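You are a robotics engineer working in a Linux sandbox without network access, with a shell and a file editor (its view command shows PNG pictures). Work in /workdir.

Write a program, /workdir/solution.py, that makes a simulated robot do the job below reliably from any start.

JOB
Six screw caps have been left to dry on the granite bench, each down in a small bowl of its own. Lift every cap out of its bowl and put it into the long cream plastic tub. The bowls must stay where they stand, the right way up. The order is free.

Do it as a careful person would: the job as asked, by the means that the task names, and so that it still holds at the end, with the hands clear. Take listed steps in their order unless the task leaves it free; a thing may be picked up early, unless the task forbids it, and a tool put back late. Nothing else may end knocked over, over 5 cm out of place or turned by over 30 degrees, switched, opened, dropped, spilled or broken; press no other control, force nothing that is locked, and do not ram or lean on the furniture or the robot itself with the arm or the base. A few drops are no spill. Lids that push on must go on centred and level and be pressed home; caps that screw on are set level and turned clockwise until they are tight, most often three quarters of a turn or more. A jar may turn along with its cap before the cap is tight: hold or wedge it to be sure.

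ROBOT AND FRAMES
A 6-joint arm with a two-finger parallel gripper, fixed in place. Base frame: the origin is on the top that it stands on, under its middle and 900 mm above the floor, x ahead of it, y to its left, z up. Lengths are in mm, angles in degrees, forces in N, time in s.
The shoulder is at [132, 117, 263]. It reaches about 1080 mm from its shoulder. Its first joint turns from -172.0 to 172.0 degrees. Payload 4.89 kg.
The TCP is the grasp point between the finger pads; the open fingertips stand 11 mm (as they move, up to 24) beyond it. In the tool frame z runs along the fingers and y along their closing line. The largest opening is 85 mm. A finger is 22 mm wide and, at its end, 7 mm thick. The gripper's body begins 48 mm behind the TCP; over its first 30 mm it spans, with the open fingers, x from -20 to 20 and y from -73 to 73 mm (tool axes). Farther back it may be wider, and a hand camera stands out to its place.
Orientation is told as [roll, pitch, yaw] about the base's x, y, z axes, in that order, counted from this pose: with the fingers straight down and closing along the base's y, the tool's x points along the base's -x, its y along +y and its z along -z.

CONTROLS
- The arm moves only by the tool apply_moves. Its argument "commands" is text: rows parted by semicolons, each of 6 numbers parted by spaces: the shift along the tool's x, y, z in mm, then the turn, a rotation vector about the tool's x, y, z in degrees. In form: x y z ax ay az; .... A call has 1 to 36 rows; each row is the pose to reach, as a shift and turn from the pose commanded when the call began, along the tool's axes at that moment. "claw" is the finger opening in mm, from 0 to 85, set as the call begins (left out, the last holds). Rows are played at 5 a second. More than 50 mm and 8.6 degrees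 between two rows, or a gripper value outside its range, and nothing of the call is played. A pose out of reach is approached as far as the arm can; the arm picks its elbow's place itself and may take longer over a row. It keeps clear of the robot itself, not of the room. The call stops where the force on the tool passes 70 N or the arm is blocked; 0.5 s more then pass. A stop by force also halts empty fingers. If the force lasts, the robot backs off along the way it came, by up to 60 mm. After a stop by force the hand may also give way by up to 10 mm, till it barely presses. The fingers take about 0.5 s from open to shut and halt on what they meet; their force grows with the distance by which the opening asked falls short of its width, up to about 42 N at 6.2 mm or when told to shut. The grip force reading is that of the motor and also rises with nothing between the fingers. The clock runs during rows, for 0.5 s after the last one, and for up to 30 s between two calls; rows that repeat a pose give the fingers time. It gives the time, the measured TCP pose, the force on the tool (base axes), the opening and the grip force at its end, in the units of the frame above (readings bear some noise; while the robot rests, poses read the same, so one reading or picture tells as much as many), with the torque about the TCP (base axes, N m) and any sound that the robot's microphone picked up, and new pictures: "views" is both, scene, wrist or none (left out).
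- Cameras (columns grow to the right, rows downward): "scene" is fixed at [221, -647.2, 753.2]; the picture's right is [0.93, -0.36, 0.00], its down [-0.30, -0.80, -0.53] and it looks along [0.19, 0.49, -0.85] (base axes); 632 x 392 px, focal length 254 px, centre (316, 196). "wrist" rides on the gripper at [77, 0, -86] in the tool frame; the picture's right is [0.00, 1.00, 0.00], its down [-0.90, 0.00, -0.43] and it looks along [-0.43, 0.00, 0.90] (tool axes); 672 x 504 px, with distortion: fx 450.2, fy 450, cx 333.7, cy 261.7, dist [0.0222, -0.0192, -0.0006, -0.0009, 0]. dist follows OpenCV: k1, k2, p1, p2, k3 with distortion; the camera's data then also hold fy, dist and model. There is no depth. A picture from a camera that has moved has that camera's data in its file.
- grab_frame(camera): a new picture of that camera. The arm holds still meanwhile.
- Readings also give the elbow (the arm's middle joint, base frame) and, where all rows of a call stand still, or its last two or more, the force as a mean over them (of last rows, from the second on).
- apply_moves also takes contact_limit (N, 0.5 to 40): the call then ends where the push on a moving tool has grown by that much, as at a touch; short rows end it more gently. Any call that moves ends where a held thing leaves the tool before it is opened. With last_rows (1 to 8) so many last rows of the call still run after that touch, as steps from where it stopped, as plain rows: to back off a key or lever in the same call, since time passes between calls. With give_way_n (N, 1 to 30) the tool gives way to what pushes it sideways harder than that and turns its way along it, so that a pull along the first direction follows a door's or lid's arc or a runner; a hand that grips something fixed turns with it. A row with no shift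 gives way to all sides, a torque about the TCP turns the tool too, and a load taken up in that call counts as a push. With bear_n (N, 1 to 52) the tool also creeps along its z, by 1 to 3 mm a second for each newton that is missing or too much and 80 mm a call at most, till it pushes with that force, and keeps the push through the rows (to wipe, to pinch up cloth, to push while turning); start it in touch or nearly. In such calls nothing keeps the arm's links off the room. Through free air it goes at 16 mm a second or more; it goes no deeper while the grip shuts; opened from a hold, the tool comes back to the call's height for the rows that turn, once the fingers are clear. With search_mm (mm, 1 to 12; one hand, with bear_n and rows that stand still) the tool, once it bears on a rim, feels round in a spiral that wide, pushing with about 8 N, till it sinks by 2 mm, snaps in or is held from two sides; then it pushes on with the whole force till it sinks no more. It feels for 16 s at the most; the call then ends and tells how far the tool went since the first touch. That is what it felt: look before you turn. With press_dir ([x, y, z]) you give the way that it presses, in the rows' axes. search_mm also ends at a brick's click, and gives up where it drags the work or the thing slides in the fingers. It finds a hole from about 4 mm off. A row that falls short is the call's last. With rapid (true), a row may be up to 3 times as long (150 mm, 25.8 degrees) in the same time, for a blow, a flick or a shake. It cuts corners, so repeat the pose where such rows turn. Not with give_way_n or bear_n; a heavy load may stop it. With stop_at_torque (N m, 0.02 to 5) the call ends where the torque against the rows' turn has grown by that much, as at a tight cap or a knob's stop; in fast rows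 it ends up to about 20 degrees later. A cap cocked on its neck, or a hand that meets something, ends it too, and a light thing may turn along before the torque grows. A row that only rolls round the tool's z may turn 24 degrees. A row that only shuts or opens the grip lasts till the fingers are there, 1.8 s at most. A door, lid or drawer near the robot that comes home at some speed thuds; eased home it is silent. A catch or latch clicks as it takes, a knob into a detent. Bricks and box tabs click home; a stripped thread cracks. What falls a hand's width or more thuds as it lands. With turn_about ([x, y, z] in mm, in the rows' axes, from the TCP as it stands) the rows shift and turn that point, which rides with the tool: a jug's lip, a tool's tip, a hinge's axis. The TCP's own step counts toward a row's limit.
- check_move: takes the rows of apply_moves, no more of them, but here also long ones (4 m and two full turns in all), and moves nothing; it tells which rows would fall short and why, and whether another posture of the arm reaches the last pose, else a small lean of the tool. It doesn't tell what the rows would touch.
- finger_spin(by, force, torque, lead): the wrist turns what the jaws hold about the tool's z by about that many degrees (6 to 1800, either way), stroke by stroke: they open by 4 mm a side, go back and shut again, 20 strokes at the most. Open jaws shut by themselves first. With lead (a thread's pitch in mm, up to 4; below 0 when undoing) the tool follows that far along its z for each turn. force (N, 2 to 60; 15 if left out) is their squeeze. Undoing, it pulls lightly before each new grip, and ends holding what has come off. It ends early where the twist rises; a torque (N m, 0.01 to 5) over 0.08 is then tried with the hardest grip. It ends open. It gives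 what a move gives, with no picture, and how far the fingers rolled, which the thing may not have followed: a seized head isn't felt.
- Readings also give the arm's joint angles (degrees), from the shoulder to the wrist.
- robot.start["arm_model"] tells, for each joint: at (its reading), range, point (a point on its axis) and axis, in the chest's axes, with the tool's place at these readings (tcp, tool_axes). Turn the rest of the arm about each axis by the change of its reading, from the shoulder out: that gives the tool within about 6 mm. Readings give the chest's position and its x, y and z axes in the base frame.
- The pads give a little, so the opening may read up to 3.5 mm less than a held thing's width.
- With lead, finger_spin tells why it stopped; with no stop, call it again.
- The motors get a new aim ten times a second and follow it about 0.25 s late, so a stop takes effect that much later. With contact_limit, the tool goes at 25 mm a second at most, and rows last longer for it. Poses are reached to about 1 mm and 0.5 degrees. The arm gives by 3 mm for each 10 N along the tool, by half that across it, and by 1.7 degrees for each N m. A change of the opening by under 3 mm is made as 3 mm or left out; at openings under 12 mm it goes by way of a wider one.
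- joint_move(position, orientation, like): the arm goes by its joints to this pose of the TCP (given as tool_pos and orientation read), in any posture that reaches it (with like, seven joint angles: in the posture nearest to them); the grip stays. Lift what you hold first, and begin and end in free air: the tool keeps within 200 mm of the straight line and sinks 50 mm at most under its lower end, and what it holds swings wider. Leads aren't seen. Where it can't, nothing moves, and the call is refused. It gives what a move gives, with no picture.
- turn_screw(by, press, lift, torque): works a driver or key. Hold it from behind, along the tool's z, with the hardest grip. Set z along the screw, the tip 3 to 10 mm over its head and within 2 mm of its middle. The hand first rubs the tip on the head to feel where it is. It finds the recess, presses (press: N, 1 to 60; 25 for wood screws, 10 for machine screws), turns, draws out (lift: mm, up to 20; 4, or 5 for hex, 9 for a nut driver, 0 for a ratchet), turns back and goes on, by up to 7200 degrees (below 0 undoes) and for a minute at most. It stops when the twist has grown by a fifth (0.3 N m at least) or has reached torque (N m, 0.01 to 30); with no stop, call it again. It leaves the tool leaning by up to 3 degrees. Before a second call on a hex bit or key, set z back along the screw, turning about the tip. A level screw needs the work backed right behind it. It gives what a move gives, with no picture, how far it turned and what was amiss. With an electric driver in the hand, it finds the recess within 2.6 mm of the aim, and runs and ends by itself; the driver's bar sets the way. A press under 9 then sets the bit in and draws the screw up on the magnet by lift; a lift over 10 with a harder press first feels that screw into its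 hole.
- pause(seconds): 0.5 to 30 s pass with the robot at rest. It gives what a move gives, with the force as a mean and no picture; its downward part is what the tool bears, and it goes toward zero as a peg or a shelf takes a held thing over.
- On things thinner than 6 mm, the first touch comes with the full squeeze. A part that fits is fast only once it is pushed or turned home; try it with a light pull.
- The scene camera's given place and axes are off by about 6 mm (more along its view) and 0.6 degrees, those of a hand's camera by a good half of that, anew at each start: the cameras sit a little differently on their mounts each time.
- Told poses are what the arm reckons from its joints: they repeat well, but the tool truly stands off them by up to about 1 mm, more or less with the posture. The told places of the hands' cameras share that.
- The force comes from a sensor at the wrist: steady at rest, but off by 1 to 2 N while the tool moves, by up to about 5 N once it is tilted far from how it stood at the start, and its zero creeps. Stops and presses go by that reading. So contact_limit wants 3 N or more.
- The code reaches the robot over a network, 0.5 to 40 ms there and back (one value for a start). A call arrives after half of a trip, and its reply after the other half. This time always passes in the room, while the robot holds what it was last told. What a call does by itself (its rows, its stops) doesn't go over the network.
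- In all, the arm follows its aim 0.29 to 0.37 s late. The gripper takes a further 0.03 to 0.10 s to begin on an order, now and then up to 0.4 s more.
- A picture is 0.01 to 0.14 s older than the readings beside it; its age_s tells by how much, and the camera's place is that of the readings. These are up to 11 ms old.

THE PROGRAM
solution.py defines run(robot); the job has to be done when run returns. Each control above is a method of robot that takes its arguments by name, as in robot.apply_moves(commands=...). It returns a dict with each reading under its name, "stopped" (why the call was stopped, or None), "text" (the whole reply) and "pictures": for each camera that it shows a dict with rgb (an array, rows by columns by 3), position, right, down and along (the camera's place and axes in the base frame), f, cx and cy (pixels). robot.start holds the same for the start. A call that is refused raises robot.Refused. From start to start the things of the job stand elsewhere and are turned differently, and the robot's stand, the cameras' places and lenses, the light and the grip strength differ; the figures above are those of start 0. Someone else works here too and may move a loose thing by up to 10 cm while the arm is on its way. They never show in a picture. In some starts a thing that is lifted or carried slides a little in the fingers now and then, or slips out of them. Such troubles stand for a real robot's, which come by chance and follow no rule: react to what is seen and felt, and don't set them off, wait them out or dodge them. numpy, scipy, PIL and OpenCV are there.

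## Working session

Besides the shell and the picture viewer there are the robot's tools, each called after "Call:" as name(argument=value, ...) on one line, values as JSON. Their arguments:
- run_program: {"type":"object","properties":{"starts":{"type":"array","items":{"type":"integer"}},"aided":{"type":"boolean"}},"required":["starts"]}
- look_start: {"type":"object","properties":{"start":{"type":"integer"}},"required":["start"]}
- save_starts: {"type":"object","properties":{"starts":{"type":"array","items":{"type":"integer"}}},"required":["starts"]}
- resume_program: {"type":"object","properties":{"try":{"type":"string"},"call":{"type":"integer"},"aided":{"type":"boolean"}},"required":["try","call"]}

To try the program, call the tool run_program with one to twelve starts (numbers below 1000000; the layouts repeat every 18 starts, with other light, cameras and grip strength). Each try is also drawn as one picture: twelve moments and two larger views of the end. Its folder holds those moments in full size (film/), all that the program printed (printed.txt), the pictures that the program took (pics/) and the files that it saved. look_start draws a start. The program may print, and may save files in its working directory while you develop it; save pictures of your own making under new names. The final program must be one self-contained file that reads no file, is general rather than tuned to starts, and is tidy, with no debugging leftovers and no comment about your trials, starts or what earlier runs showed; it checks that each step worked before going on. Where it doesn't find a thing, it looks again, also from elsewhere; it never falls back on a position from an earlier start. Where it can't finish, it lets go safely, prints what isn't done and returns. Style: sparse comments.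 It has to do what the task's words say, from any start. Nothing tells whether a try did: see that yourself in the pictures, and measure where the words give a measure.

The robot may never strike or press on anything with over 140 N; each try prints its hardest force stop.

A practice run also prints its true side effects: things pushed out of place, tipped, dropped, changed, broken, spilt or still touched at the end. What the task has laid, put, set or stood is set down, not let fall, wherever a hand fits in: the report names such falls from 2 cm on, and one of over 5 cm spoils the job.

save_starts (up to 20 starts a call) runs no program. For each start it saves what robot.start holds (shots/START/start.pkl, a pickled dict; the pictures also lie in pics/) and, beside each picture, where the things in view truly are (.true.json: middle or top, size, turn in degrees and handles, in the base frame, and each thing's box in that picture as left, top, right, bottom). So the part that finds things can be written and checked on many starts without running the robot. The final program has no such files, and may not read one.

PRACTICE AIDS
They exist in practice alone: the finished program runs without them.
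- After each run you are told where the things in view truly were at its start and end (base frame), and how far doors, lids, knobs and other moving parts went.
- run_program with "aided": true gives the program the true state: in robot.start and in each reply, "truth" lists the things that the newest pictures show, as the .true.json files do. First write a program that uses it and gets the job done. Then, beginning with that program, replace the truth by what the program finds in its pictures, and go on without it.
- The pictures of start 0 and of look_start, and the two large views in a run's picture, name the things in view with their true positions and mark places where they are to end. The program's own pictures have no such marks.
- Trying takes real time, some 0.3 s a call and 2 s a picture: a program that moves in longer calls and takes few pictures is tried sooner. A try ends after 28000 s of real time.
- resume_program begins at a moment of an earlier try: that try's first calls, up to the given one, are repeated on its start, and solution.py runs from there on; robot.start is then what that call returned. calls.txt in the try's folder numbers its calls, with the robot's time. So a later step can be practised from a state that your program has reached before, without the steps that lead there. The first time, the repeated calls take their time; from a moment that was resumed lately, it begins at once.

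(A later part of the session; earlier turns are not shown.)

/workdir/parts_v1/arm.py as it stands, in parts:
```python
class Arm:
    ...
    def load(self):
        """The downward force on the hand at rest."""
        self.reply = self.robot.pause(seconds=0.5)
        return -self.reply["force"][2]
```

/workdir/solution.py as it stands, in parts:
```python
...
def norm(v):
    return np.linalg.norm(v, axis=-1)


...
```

Call:
run_program(starts=[2000,2001,2002,2003,2004,2005])

```text
start 2000: the program ran to its end; ended at 310 s after 131 calls; force stops 0; side effects: none; picture: runs/030_start2000/film.png
truly, at the start (base frame, mm): strawberry jam jar lid middle [380.0, 45.0, 15.0], turned 0.0 degrees; food tub middle [1007.0, -26.0, 30.0], turned -67.0 degrees; peanut butter jar lid middle [520.0, 45.0, 15.0], turned 0.0 degrees; sweetener bottle cap middle [380.0, -90.0, 15.0], turned 0.0 degrees; honey bottle cap middle [520.0, -90.0, 15.0], turned 0.0 degrees; soy sauce bottle cap middle [660.0, -90.0, 15.0], turned 0.0 degrees; fabric softener bottle cap middle [660.0, 45.0, 15.0], turned 0.0 degrees; bowl middle [520.0, 45.0, 26.0], turned 0.0 degrees; bowl middle [660.0, 45.0, 26.0], turned 0.0 degrees; bowl middle [520.0, -90.0, 24.0], turned 0.0 degrees; bowl middle [380.0, 45.0, 26.0], turned 0.0 degrees; bowl middle [660.0, -90.0, 26.0], turned 0.0 degrees; bowl middle [380.0, -90.0, 24.0], turned 0.0 degrees
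truly, at the end (base frame, mm): strawberry jam jar lid middle [1017.0, 2.0, 12.0], turned -14.0 degrees; food tub middle [1007.0, -26.0, 30.0], turned -67.0 degrees; peanut butter jar lid middle [1001.0, -65.0, 12.0], turned 19.0 degrees; sweetener bottle cap middle [979.0, 38.0, 12.0], turned -50.0 degrees; soy sauce bottle cap middle [1044.0, -91.0, 12.0], turned 136.0 degrees; fabric softener bottle cap middle [1048.0, -36.0, 12.0], turned -161.0 degrees; bowl middle [520.0, 45.0, 26.0], turned 0.0 degrees; bowl middle [520.0, -90.0, 24.0], turned 0.0 degrees; bowl middle [380.0, 45.0, 26.0], turned 0.0 degrees; bowl middle [380.0, -90.0, 24.0], turned 0.0 degrees; bowl middle [660.0, 45.0, 26.0], turned 0.0 degrees; bowl middle [660.0, -90.0, 26.0], turned 0.0 degrees; bowl middle [470.0, -240.0, 27.0], turned 0.0 degrees; boiled potato middle [653.0, -226.0, 25.0], turned 3.0 degrees; saucer middle [660.0, -250.0, 11.0], turned 0.0 degrees; boiled potato middle [667.0, -268.0, 24.0], turned -2.0 degrees
All six caps are in the tub.

start 2001: the program ran to its end; ended at 309 s after 131 calls; force stops 0; side effects: none; picture: runs/030_start2001/film.png
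truly, at the start (base frame, mm): strawberry jam jar lid middle [301.0, -237.0, 15.0], turned -45.0 degrees; food tub middle [747.0, -735.0, 30.0], turned 159.0 degrees; peanut butter jar lid middle [400.0, -336.0, 15.0], turned -45.0 degrees; sweetener bottle cap middle [205.0, -332.0, 15.0], turned -45.0 degrees; honey bottle cap middle [304.0, -431.0, 15.0], turned -45.0 degrees; soy sauce bottle cap middle [403.0, -530.0, 15.0], turned -45.0 degrees; fabric softener bottle cap middle [499.0, -435.0, 15.0], turned -45.0 degrees; bowl middle [400.0, -336.0, 26.0], turned -45.0 degrees; bowl middle [301.0, -237.0, 26.0], turned -45.0 degrees; bowl middle [499.0, -435.0, 26.0], turned -45.0 degrees
truly, at the end (base frame, mm): strawberry jam jar lid middle [691.0, -713.0, 27.0], turned -22.0 degrees; food tub middle [747.0, -735.0, 30.0], turned 159.0 degrees; sweetener bottle cap middle [692.0, -713.0, 42.0], turned 37.0 degrees; honey bottle cap middle [784.0, -751.0, 12.0], turned 173.0 degrees; soy sauce bottle cap middle [727.0, -761.0, 12.0], turned 98.0 degrees; fabric softener bottle cap middle [744.0, -714.0, 12.0], turned -172.0 degrees; bowl middle [400.0, -336.0, 26.0], turned -45.0 degrees; bowl middle [304.0, -431.0, 24.0], turned -45.0 degrees; bowl middle [301.0, -237.0, 26.0], turned -45.0 degrees; bowl middle [205.0, -332.0, 24.0], turned -45.0 degrees; bowl middle [499.0, -435.0, 26.0], turned -45.0 degrees; bowl middle [403.0, -530.0, 26.0], turned -45.0 degrees; bowl middle [163.0, -502.0, 27.0], turned -45.0 degrees; boiled potato middle [302.0, -621.0, 25.0], turned -42.0 degrees; glass middle [0.0, -382.0, 55.0], turned -45.0 degrees; saucer middle [290.0, -643.0, 11.0], turned -45.0 degrees
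truly, parts that move: kitchen scale tare button slides from 0 (shut) to 2 (open) mm: -0 at the start, -0 to -0 on the way, -0 at the end
All six caps are in the tub.

start 2002: the program ran to its end; ended at 293 s after 125 calls; force stops 0; side effects: none; picture: runs/030_start2002/film.png
truly, at the start (base frame, mm): strawberry jam jar lid middle [265.0, -202.0, 15.0], turned -45.0 degrees; food tub middle [525.0, -602.0, 30.0], turned 58.0 degrees; peanut butter jar lid middle [364.0, -301.0, 15.0], turned -45.0 degrees; sweetener bottle cap middle [170.0, -297.0, 15.0], turned -45.0 degrees; honey bottle cap middle [269.0, -396.0, 15.0], turned -45.0 degrees; soy sauce bottle cap middle [368.0, -495.0, 15.0], turned -45.0 degrees; fabric softener bottle cap middle [463.0, -400.0, 15.0], turned -45.0 degrees; potato ricer ram middle [-14.0, -622.0, 241.0], slid to -0.0 (shut 0.0, open 83.0); boiled potato middle [266.0, -586.0, 25.0], turned -42.0 degrees; bowl middle [127.0, -467.0, 27.0], turned -45.0 degrees; boiled potato middle [247.0, -626.0, 24.0], turned -47.0 degrees; saucer middle [255.0, -608.0, 11.0], turned -45.0 degrees; potato ricer lever middle [-72.0, -631.0, 395.0], turned to -0.0 degrees (shut 0.0, open 95.0); bowl middle [269.0, -396.0, 24.0], turned -45.0 degrees; bowl middle [368.0, -495.0, 26.0], turned -45.0 degrees; bowl middle [170.0, -297.0, 24.0], turned -45.0 degrees
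truly, at the end (base frame, mm): strawberry jam jar lid middle [510.0, -589.0, 27.0], turned -27.0 degrees; food tub middle [525.0, -602.0, 30.0], turned 58.0 degrees; sweetener bottle cap middle [556.0, -550.0, 12.0], turned -27.0 degrees; honey bottle cap middle [562.0, -594.0, 12.0], turned -15.0 degrees; soy sauce bottle cap middle [528.0, -642.0, 12.0], turned -34.0 degrees; fabric softener bottle cap middle [489.0, -660.0, 12.0], turned -122.0 degrees; bowl middle [364.0, -301.0, 26.0], turned -45.0 degrees; bowl middle [265.0, -202.0, 26.0], turned -45.0 degrees; bowl middle [269.0, -396.0, 24.0], turned -45.0 degrees; bowl middle [170.0, -297.0, 24.0], turned -45.0 degrees; bowl middle [463.0, -400.0, 26.0], turned -45.0 degrees; bowl middle [368.0, -495.0, 26.0], turned -45.0 degrees; bowl middle [127.0, -467.0, 27.0], turned -45.0 degrees; boiled potato middle [266.0, -586.0, 25.0], turned -42.0 degrees; glass middle [-35.0, -346.0, 55.0], turned -45.0 degrees; oiling dauber middle [0.0, -438.0, 33.0], turned -45.0 degrees
truly, parts that move: potato ricer ram slides from 0 (shut) to 83 (open) mm: -0 at the start, -0 to -0 on the way, -0 at the end; potato ricer lever turns from 0 (shut) to 95 (open) degrees: -0 at the start, -0 to -0 on the way, -0 at the end
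All six caps are in the tub.

start 2003: the program ran to its end; ended at 296 s after 124 calls; force stops 0; side effects: none; picture: runs/030_start2003/film.png
truly, at the start (base frame, mm): strawberry jam jar lid middle [265.0, -202.0, 15.0], turned -45.0 degrees; food tub middle [590.0, -663.0, 30.0], turned 75.0 degrees; peanut butter jar lid middle [364.0, -301.0, 15.0], turned -45.0 degrees; sweetener bottle cap middle [170.0, -297.0, 15.0], turned -45.0 degrees; honey bottle cap middle [269.0, -396.0, 15.0], turned -45.0 degrees; soy sauce bottle cap middle [368.0, -495.0, 15.0], turned -45.0 degrees; fabric softener bottle cap middle [463.0, -400.0, 15.0], turned -45.0 degrees; bowl middle [463.0, -400.0, 26.0], turned -45.0 degrees; bowl middle [364.0, -301.0, 26.0], turned -45.0 degrees; bowl middle [265.0, -202.0, 26.0], turned -45.0 degrees; bowl middle [368.0, -495.0, 26.0], turned -45.0 degrees; bowl middle [269.0, -396.0, 24.0], turned -45.0 degrees
truly, at the end (base frame, mm): strawberry jam jar lid middle [576.0, -636.0, 12.0], turned -10.0 degrees; food tub middle [590.0, -664.0, 30.0], turned 75.0 degrees; peanut butter jar lid middle [602.0, -693.0, 12.0], turned -30.0 degrees; sweetener bottle cap middle [571.0, -734.0, 12.0], turned -25.0 degrees; honey bottle cap middle [609.0, -594.0, 12.0], turned -87.0 degrees; soy sauce bottle cap middle [628.0, -637.0, 12.0], turned -2.0 degrees; fabric softener bottle cap middle [549.0, -691.0, 12.0], turned -15.0 degrees; bowl middle [364.0, -301.0, 26.0], turned -45.0 degrees; bowl middle [269.0, -396.0, 24.0], turned -45.0 degrees; bowl middle [265.0, -202.0, 26.0], turned -45.0 degrees; bowl middle [170.0, -297.0, 24.0], turned -45.0 degrees; bowl middle [463.0, -400.0, 26.0], turned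 -45.0 degrees; bowl middle [368.0, -495.0, 26.0], turned -45.0 degrees; bowl middle [127.0, -467.0, 27.0], turned -45.0 degrees; boiled potato middle [266.0, -586.0, 25.0], turned -42.0 degrees; glass middle [-35.0, -346.0, 55.0], turned -45.0 degrees
All six caps are in the tub.

start 2004: the program ran to its end; ended at 331 s after 139 calls; force stops 0; side effects: none; picture: runs/030_start2004/film.png
truly, at the start (base frame, mm): strawberry jam jar lid middle [265.0, -202.0, 15.0], turned -45.0 degrees; food tub middle [712.0, -665.0, 30.0], turned -147.0 degrees; peanut butter jar lid middle [364.0, -301.0, 15.0], turned -45.0 degrees; sweetener bottle cap middle [170.0, -297.0, 15.0], turned -45.0 degrees; honey bottle cap middle [269.0, -396.0, 15.0], turned -45.0 degrees; soy sauce bottle cap middle [368.0, -495.0, 15.0], turned -45.0 degrees; fabric softener bottle cap middle [463.0, -400.0, 15.0], turned -45.0 degrees; bowl middle [364.0, -301.0, 26.0], turned -45.0 degrees; bowl middle [265.0, -202.0, 26.0], turned -45.0 degrees; bowl middle [463.0, -400.0, 26.0], turned -45.0 degrees; bowl middle [269.0, -396.0, 24.0], turned -45.0 degrees; bowl middle [170.0, -297.0, 24.0], turned -45.0 degrees; bowl middle [368.0, -495.0, 26.0], turned -45.0 degrees; bowl middle [127.0, -467.0, 27.0], turned -45.0 degrees; boiled potato middle [266.0, -586.0, 25.0], turned -42.0 degrees; saucer middle [255.0, -608.0, 11.0], turned -45.0 degrees
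truly, at the end (base frame, mm): strawberry jam jar lid middle [679.0, -658.0, 12.0], turned -37.0 degrees; food tub middle [711.0, -665.0, 30.0], turned -147.0 degrees; peanut butter jar lid middle [744.0, -668.0, 12.0], turned -44.0 degrees; sweetener bottle cap middle [773.0, -625.0, 12.0], turned -67.0 degrees; fabric softener bottle cap middle [694.0, -705.0, 12.0], turned -42.0 degrees; bowl middle [364.0, -301.0, 26.0], turned -45.0 degrees; bowl middle [269.0, -396.0, 24.0], turned -45.0 degrees; bowl middle [265.0, -202.0, 26.0], turned -45.0 degrees; bowl middle [170.0, -297.0, 24.0], turned -45.0 degrees; bowl middle [463.0, -400.0, 26.0], turned -45.0 degrees; bowl middle [368.0, -495.0, 26.0], turned -45.0 degrees; bowl middle [127.0, -467.0, 27.0], turned -45.0 degrees; boiled potato middle [266.0, -586.0, 25.0], turned -42.0 degrees; saucer middle [255.0, -608.0, 11.0], turned -45.0 degrees; boiled potato middle [247.0, -626.0, 24.0], turned -47.0 degrees; potato ricer ram middle [-14.0, -622.0, 241.0], slid to -0.0 (shut 0.0, open 83.0)
truly, parts that move: kitchen scale tare button slides from 0 (shut) to 2 (open) mm: -0 at the start, -0 to -0 on the way, -0 at the end; can crusher ram slides from 0 (shut) to 105 (open) mm: -0 at the start, -0 to -0 on the way, -0 at the end; potato ricer ram slides from 0 (shut) to 83 (open) mm: -0 at the start, -0 to -0 on the way, -0 at the end
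All six caps are in the tub.

start 2005: the program ran to its end; ended at 296 s after 123 calls; force stops 0; side effects: none; picture: runs/030_start2005/film.png
truly, at the start (base frame, mm): strawberry jam jar lid middle [265.0, -202.0, 15.0], turned -45.0 degrees; food tub middle [563.0, -615.0, 30.0], turned 17.0 degrees; peanut butter jar lid middle [364.0, -301.0, 15.0], turned -45.0 degrees; sweetener bottle cap middle [170.0, -297.0, 15.0], turned -45.0 degrees; honey bottle cap middle [269.0, -396.0, 15.0], turned -45.0 degrees; soy sauce bottle cap middle [368.0, -495.0, 15.0], turned -45.0 degrees; fabric softener bottle cap middle [463.0, -400.0, 15.0], turned -45.0 degrees; bowl middle [364.0, -301.0, 26.0], turned -45.0 degrees; bowl middle [265.0, -202.0, 26.0], turned -45.0 degrees; bowl middle [269.0, -396.0, 24.0], turned -45.0 degrees; bowl middle [463.0, -400.0, 26.0], turned -45.0 degrees; bowl middle [170.0, -297.0, 24.0], turned -45.0 degrees; bowl middle [368.0, -495.0, 26.0], turned -45.0 degrees; bowl middle [127.0, -467.0, 27.0], turned -45.0 degrees; boiled potato middle [266.0, -586.0, 25.0], turned -42.0 degrees
truly, at the end (base frame, mm): strawberry jam jar lid middle [533.0, -603.0, 12.0], turned -32.0 degrees; food tub middle [563.0, -615.0, 30.0], turned 17.0 degrees; peanut butter jar lid middle [591.0, -628.0, 12.0], turned -88.0 degrees; sweetener bottle cap middle [492.0, -638.0, 12.0], turned 95.0 degrees; honey bottle cap middle [537.0, -657.0, 12.0], turned -56.0 degrees; soy sauce bottle cap middle [592.0, -574.0, 12.0], turned -63.0 degrees; fabric softener bottle cap middle [630.0, -591.0, 12.0], turned 17.0 degrees; bowl middle [364.0, -301.0, 26.0], turned -45.0 degrees; bowl middle [269.0, -396.0,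 24.0], turned -45.0 degrees; bowl middle [265.0, -202.0, 26.0], turned -45.0 degrees; bowl middle [170.0, -297.0, 24.0], turned -45.0 degrees; bowl middle [463.0, -400.0, 26.0], turned -45.0 degrees; bowl middle [368.0, -495.0, 26.0], turned -45.0 degrees; bowl middle [127.0, -467.0, 27.0], turned -45.0 degrees; boiled potato middle [266.0, -586.0, 25.0], turned -42.0 degrees; saucer middle [255.0, -608.0, 11.0], turned -45.0 degrees
truly, parts that move: kitchen scale tare button slides from 0 (shut) to 2 (open) mm: -0 at the start, -0 to -0 on the way, -0 at the end
All six caps are in the tub.
```

Call:
run_program(starts=[2006,2008,2010,2013,2016,2017])

```text
start 2006: the program ran to its end; ended at 292 s after 121 calls; force stops 0; side effects: none; picture: runs/031_start2006/film.png
truly, at the start (base frame, mm): strawberry jam jar lid middle [301.0, -237.0, 15.0], turned -45.0 degrees; food tub middle [581.0, -663.0, 30.0], turned 82.0 degrees; peanut butter jar lid middle [400.0, -336.0, 15.0], turned -45.0 degrees; sweetener bottle cap middle [205.0, -332.0, 15.0], turned -45.0 degrees; honey bottle cap middle [304.0, -431.0, 15.0], turned -45.0 degrees; soy sauce bottle cap middle [403.0, -530.0, 15.0], turned -45.0 degrees; fabric softener bottle cap middle [499.0, -435.0, 15.0], turned -45.0 degrees; bowl middle [301.0, -237.0, 26.0], turned -45.0 degrees
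truly, at the end (base frame, mm): strawberry jam jar lid middle [599.0, -690.0, 12.0], turned -24.0 degrees; food tub middle [581.0, -663.0, 30.0], turned 81.0 degrees; peanut butter jar lid middle [566.0, -635.0, 12.0], turned -24.0 degrees; sweetener bottle cap middle [571.0, -735.0, 12.0], turned -37.0 degrees; honey bottle cap middle [544.0, -695.0, 12.0], turned 7.0 degrees; soy sauce bottle cap middle [618.0, -631.0, 12.0], turned 3.0 degrees; fabric softener bottle cap middle [593.0, -591.0, 12.0], turned -99.0 degrees; bowl middle [400.0, -336.0, 26.0], turned -45.0 degrees; bowl middle [304.0, -431.0, 24.0], turned -45.0 degrees; bowl middle [301.0, -237.0, 26.0], turned -45.0 degrees; bowl middle [205.0, -332.0, 24.0], turned -45.0 degrees; bowl middle [499.0, -435.0, 26.0], turned -45.0 degrees; bowl middle [403.0, -530.0, 26.0], turned -45.0 degrees; bowl middle [163.0, -502.0, 27.0], turned -45.0 degrees; boiled potato middle [302.0, -621.0, 25.0], turned -42.0 degrees; saucer middle [290.0, -643.0, 11.0], turned -45.0 degrees
All six caps are in the tub.

start 2008: the program ran to its end; ended at 308 s after 127 calls; force stops 0; side effects: none; picture: runs/031_start2008/film.png
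truly, at the start (base frame, mm): strawberry jam jar lid middle [301.0, -237.0, 15.0], turned -45.0 degrees; food tub middle [677.0, -723.0, 30.0], turned 128.0 degrees; peanut butter jar lid middle [400.0, -336.0, 15.0], turned -45.0 degrees; sweetener bottle cap middle [205.0, -332.0, 15.0], turned -45.0 degrees; honey bottle cap middle [304.0, -431.0, 15.0], turned -45.0 degrees; soy sauce bottle cap middle [403.0, -530.0, 15.0], turned -45.0 degrees; fabric softener bottle cap middle [499.0, -435.0, 15.0], turned -45.0 degrees; bowl middle [403.0, -530.0, 26.0], turned -45.0 degrees; bowl middle [304.0, -431.0, 24.0], turned -45.0 degrees; bowl middle [499.0, -435.0, 26.0], turned -45.0 degrees; boiled potato middle [302.0, -621.0, 25.0], turned -42.0 degrees; bowl middle [400.0, -336.0, 26.0], turned -45.0 degrees; boiled potato middle [282.0, -661.0, 24.0], turned -47.0 degrees; saucer middle [290.0, -643.0, 11.0], turned -45.0 degrees; bowl middle [163.0, -502.0, 27.0], turned -45.0 degrees; bowl middle [205.0, -332.0, 24.0], turned -45.0 degrees
truly, at the end (base frame, mm): strawberry jam jar lid middle [679.0, -695.0, 27.0], turned 8.0 degrees; food tub middle [677.0, -724.0, 30.0], turned 128.0 degrees; peanut butter jar lid middle [680.0, -694.0, 12.0], turned 8.0 degrees; sweetener bottle cap middle [627.0, -711.0, 12.0], turned 99.0 degrees; honey bottle cap middle [636.0, -664.0, 12.0], turned -36.0 degrees; soy sauce bottle cap middle [671.0, -745.0, 12.0], turned 96.0 degrees; fabric softener bottle cap middle [713.0, -756.0, 12.0], turned 143.0 degrees; bowl middle [400.0, -336.0, 26.0], turned -45.0 degrees; bowl middle [304.0, -431.0, 24.0], turned -45.0 degrees; bowl middle [301.0, -237.0, 26.0], turned -45.0 degrees; bowl middle [205.0, -332.0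, 24.0], turned -45.0 degrees; bowl middle [499.0, -435.0, 26.0], turned -45.0 degrees; bowl middle [403.0, -530.0, 26.0], turned -45.0 degrees; bowl middle [163.0, -502.0, 27.0], turned -45.0 degrees; boiled potato middle [302.0, -621.0, 25.0], turned -42.0 degrees; saucer middle [290.0, -643.0, 11.0], turned -45.0 degrees
truly, parts that move: kitchen scale tare button slides from 0 (shut) to 2 (open) mm: -0 at the start, -0 to -0 on the way, -0 at the end
All six caps are in the tub.

start 2010: the program ran to its end; ended at 306 s after 124 calls; force stops 0; side effects: none; picture: runs/031_start2010/film.png
truly, at the start (base frame, mm): strawberry jam jar lid middle [301.0, -237.0, 15.0], turned -45.0 degrees; food tub middle [610.0, -725.0, 30.0], turned -52.0 degrees; peanut butter jar lid middle [400.0, -336.0, 15.0], turned -45.0 degrees; sweetener bottle cap middle [205.0, -332.0, 15.0], turned -45.0 degrees; honey bottle cap middle [304.0, -431.0, 15.0], turned -45.0 degrees; soy sauce bottle cap middle [403.0, -530.0, 15.0], turned -45.0 degrees; fabric softener bottle cap middle [499.0, -435.0, 15.0], turned -45.0 degrees; boiled potato middle [302.0, -621.0, 25.0], turned -42.0 degrees; boiled potato middle [282.0, -661.0, 24.0], turned -47.0 degrees; bowl middle [403.0, -530.0, 26.0], turned -45.0 degrees; bowl middle [304.0, -431.0, 24.0], turned -45.0 degrees; bowl middle [163.0, -502.0, 27.0], turned -45.0 degrees; saucer middle [290.0, -643.0, 11.0], turned -45.0 degrees; bowl middle [205.0, -332.0, 24.0], turned -45.0 degrees; bowl middle [400.0, -336.0, 26.0], turned -45.0 degrees; bowl middle [499.0, -435.0, 26.0], turned -45.0 degrees
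truly, at the end (base frame, mm): strawberry jam jar lid middle [615.0, -697.0, 27.0], turned -128.0 degrees; food tub middle [610.0, -725.0, 30.0], turned -53.0 degrees; peanut butter jar lid middle [615.0, -698.0, 12.0], turned -128.0 degrees; sweetener bottle cap middle [640.0, -764.0, 12.0], turned 6.0 degrees; honey bottle cap middle [560.0, -713.0, 12.0], turned 52.0 degrees; soy sauce bottle cap middle [597.0, -750.0, 12.0], turned -116.0 degrees; fabric softener bottle cap middle [570.0, -665.0, 12.0], turned -53.0 degrees; bowl middle [400.0, -336.0, 26.0], turned -45.0 degrees; bowl middle [304.0, -431.0, 24.0], turned -45.0 degrees; bowl middle [301.0, -237.0, 26.0], turned -45.0 degrees; bowl middle [205.0, -332.0, 24.0], turned -45.0 degrees; bowl middle [499.0, -435.0, 26.0], turned -45.0 degrees; bowl middle [403.0, -530.0, 26.0], turned -45.0 degrees; bowl middle [163.0, -502.0, 27.0], turned -45.0 degrees; boiled potato middle [302.0, -621.0, 25.0], turned -42.0 degrees; glass middle [0.0, -382.0, 55.0], turned -45.0 degrees
All six caps are in the tub.

start 2013: the program ran to its end; ended at 310 s after 130 calls; force stops 0; side effects: none; picture: runs/031_start2013/film.png
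truly, at the start (base frame, mm): strawberry jam jar lid middle [301.0, -237.0, 15.0], turned -45.0 degrees; food tub middle [655.0, -757.0, 30.0], turned -82.0 degrees; peanut butter jar lid middle [400.0, -336.0, 15.0], turned -45.0 degrees; sweetener bottle cap middle [205.0, -332.0, 15.0], turned -45.0 degrees; honey bottle cap middle [304.0, -431.0, 15.0], turned -45.0 degrees; soy sauce bottle cap middle [403.0, -530.0, 15.0], turned -45.0 degrees; fabric softener bottle cap middle [499.0, -435.0, 15.0], turned -45.0 degrees; bowl middle [400.0, -336.0, 26.0], turned -45.0 degrees; bowl middle [301.0, -237.0, 26.0], turned -45.0 degrees; bowl middle [499.0, -435.0, 26.0], turned -45.0 degrees
truly, at the end (base frame, mm): strawberry jam jar lid middle [670.0, -731.0, 27.0], turned -23.0 degrees; food tub middle [655.0, -757.0, 30.0], turned -82.0 degrees; peanut butter jar lid middle [672.0, -730.0, 12.0], turned -23.0 degrees; sweetener bottle cap middle [657.0, -788.0, 12.0], turned 159.0 degrees; honey bottle cap middle [644.0, -686.0, 12.0], turned -67.0 degrees; soy sauce bottle cap middle [685.0, -816.0, 12.0], turned 154.0 degrees; fabric softener bottle cap middle [617.0, -721.0, 12.0], turned 7.0 degrees; bowl middle [400.0, -336.0, 26.0], turned -45.0 degrees; bowl middle [304.0, -431.0, 24.0], turned -45.0 degrees; bowl middle [300.0, -237.0, 26.0], turned -45.0 degrees; bowl middle [205.0, -332.0, 24.0], turned -45.0 degrees; bowl middle [499.0, -435.0, 26.0], turned -45.0 degrees; bowl middle [403.0, -530.0, 26.0], turned -45.0 degrees; bowl middle [163.0, -502.0, 27.0], turned -45.0 degrees; boiled potato middle [302.0, -621.0, 25.0], turned -42.0 degrees; glass middle [0.0, -382.0, 55.0], turned -45.0 degrees
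truly, parts that move: kitchen scale tare button slides from 0 (shut) to 2 (open) mm: -0 at the start, -0 to -0 on the way, -0 at the end
All six caps are in the tub.

start 2016: the program ran to its end; ended at 324 s after 130 calls; force stops 0; side effects: none; picture: runs/031_start2016/film.png
truly, at the start (base frame, mm): strawberry jam jar lid middle [265.0, -201.0, 15.0], turned -45.0 degrees; food tub middle [681.0, -704.0, 30.0], turned 100.0 degrees; peanut butter jar lid middle [364.0, -300.0, 15.0], turned -45.0 degrees; sweetener bottle cap middle [170.0, -297.0, 15.0], turned -45.0 degrees; honey bottle cap middle [269.0, -396.0, 15.0], turned -45.0 degrees; soy sauce bottle cap middle [368.0, -495.0, 15.0], turned -45.0 degrees; fabric softener bottle cap middle [463.0, -399.0, 15.0], turned -45.0 degrees; potato ricer lever middle [-71.0, -631.0, 395.0], turned to -0.0 degrees (shut 0.0, open 95.0); potato ricer ram middle [-14.0, -622.0, 241.0], slid to -0.0 (shut 0.0, open 83.0); oiling dauber middle [0.0, -438.0, 33.0], turned -45.0 degrees; bowl middle [127.0, -467.0, 27.0], turned -45.0 degrees; glass middle [-35.0, -346.0, 55.0], turned -45.0 degrees; oil dish middle [-63.0, -488.0, 18.0], turned -45.0 degrees; bowl middle [170.0, -297.0, 24.0], turned -45.0 degrees; boiled potato middle [267.0, -586.0, 25.0], turned -42.0 degrees; boiled potato middle [247.0, -625.0, 24.0], turned -47.0 degrees
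truly, at the end (base frame, mm): strawberry jam jar lid middle [660.0, -683.0, 26.0], turned 23.0 degrees; food tub middle [683.0, -703.0, 30.0], turned 99.0 degrees; sweetener bottle cap middle [675.0, -632.0, 12.0], turned -3.0 degrees; honey bottle cap middle [694.0, -766.0, 12.0], turned 124.0 degrees; soy sauce bottle cap middle [708.0, -716.0, 12.0], turned -173.0 degrees; fabric softener bottle cap middle [708.0, -663.0, 12.0], turned 9.0 degrees; bowl middle [364.0, -300.0, 26.0], turned -45.0 degrees; bowl middle [269.0, -396.0, 24.0], turned -45.0 degrees; bowl middle [265.0, -201.0, 26.0], turned -45.0 degrees; bowl middle [170.0, -297.0, 24.0], turned -45.0 degrees; bowl middle [463.0, -399.0, 26.0], turned -45.0 degrees; bowl middle [368.0, -495.0, 26.0], turned -45.0 degrees; bowl middle [127.0, -467.0, 27.0], turned -45.0 degrees; boiled potato middle [267.0, -586.0, 25.0], turned -42.0 degrees; glass middle [-35.0, -346.0, 55.0], turned -45.0 degrees; oiling dauber middle [0.0, -438.0, 33.0], turned -45.0 degrees
truly, parts that move: potato ricer lever turns from 0 (shut) to 95 (open) degrees: -0 at the start, -0 to -0 on the way, -0 at the end; potato ricer ram slides from 0 (shut) to 83 (open) mm: -0 at the start, -0 to -0 on the way, -0 at the end; kitchen scale tare button slides from 0 (shut) to 2 (open) mm: -0 at the start, -0 to -0 on the way, -0 at the end
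All six caps are in the tub.

start 2017: the program ran to its end; ended at 287 s after 119 calls; force stops 0; side effects: none; picture: runs/031_start2017/film.png
truly, at the start (base frame, mm): strawberry jam jar lid middle [380.0, 45.0, 15.0], turned 0.0 degrees; food tub middle [847.0, -80.0, 30.0], turned 3.0 degrees; peanut butter jar lid middle [520.0, 45.0, 15.0], turned 0.0 degrees; sweetener bottle cap middle [380.0, -90.0, 15.0], turned 0.0 degrees; honey bottle cap middle [520.0, -90.0, 15.0], turned 0.0 degrees; soy sauce bottle cap middle [660.0, -90.0, 15.0], turned 0.0 degrees; fabric softener bottle cap middle [660.0, 45.0, 15.0], turned 0.0 degrees; bowl middle [520.0, -90.0, 24.0], turned 0.0 degrees; bowl middle [520.0, 45.0, 26.0], turned 0.0 degrees; bowl middle [660.0, -90.0, 26.0], turned 0.0 degrees; bowl middle [660.0, 45.0, 26.0], turned 0.0 degrees; bowl middle [380.0, -90.0, 24.0], turned 0.0 degrees; bowl middle [380.0, 45.0, 26.0], turned 0.0 degrees; boiled potato middle [653.0, -226.0, 25.0], turned 3.0 degrees; bowl middle [470.0, -240.0, 27.0], turned 0.0 degrees; saucer middle [660.0, -250.0, 11.0], turned 0.0 degrees
truly, at the end (base frame, mm): strawberry jam jar lid middle [872.0, -98.0, 12.0], turned -79.0 degrees; food tub middle [847.0, -80.0, 30.0], turned 3.0 degrees; peanut butter jar lid middle [822.0, -61.0, 12.0], turned 77.0 degrees; sweetener bottle cap middle [918.0, -75.0, 12.0], turned 19.0 degrees; honey bottle cap middle [775.0, -84.0, 12.0], turned 14.0 degrees; soy sauce bottle cap middle [881.0, -46.0, 12.0], turned -78.0 degrees; fabric softener bottle cap middle [812.0, -115.0, 12.0], turned -91.0 degrees; bowl middle [520.0, 45.0, 26.0], turned 0.0 degrees; bowl middle [520.0, -90.0, 24.0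], turned 0.0 degrees; bowl middle [380.0, 45.0, 26.0], turned 0.0 degrees; bowl middle [380.0, -90.0, 24.0], turned 0.0 degrees; bowl middle [660.0, 45.0, 26.0], turned 0.0 degrees; bowl middle [660.0, -90.0, 26.0], turned 0.0 degrees; bowl middle [470.0, -240.0, 27.0], turned 0.0 degrees; boiled potato middle [653.0, -226.0, 25.0], turned 3.0 degrees; saucer middle [660.0, -250.0, 11.0], turned 0.0 degrees
All six caps are in the tub.
```

```bash
cd /workdir && cmp solution.py final_v2.py && python3 - <<'EOF'
import glob,json,cv2,numpy as np
tiles=[]
def tile(f,label):
    im=cv2.resize(cv2.imread(f)[0:400,70:602],(256,192),interpolation=cv2.INTER_AREA)
    cv2.putText(im,label,(4,16),0,0.55,(0,0,255),2); tiles.append(im)
runs=sorted(glob.glob('runs/03[01]_*'))
for run in runs: tile(sorted(glob.glob(run+'/pics/*_wrist.png'))[-2],run[-4:])
for run in runs:
    if run[-4:] in ('2001','2002','2016'):
        fs=sorted(glob.glob(run+'/pics/*_wrist.png')); last=np.array(json.load(open(fs[-2][:-3]+'json'))['position'])
        sel=[f for f in fs if np.linalg.norm(json.load(open(f[:-3]+'json'))['position']-last)<25]
        def yellow(f):
            h=cv2.cvtColor(cv2.imread(f)[:350,150:520],cv2.COLOR_BGR2HSV); return ((h[...,0]>15)&(h[...,0]<28)&(h[...,1]>120)).sum()
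        tile(max(sel,key=yellow),run[-4:]+' earlier')
cv2.imwrite('v/last3.png',np.vstack([np.hstack(tiles[i:i+5]) for i in range(0,15,5)]))
EOF
cat runs/03[01]_*/printed.txt | sort | uniq -c
```

```text
     12 All six caps are in the tub.
```

View /workdir/v/last3.png

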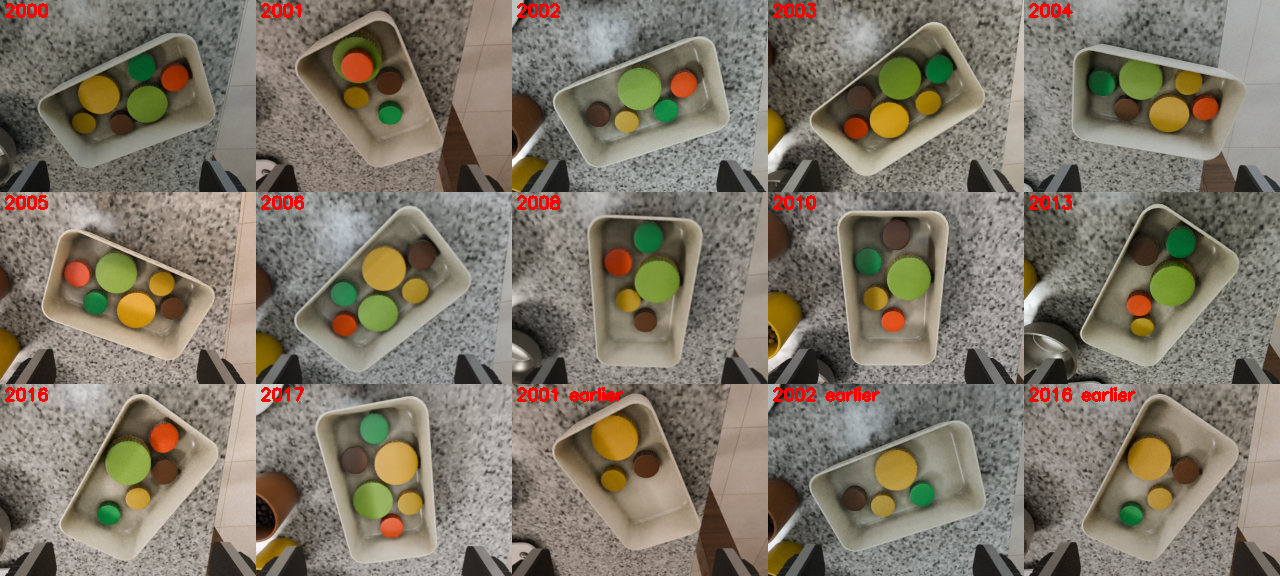

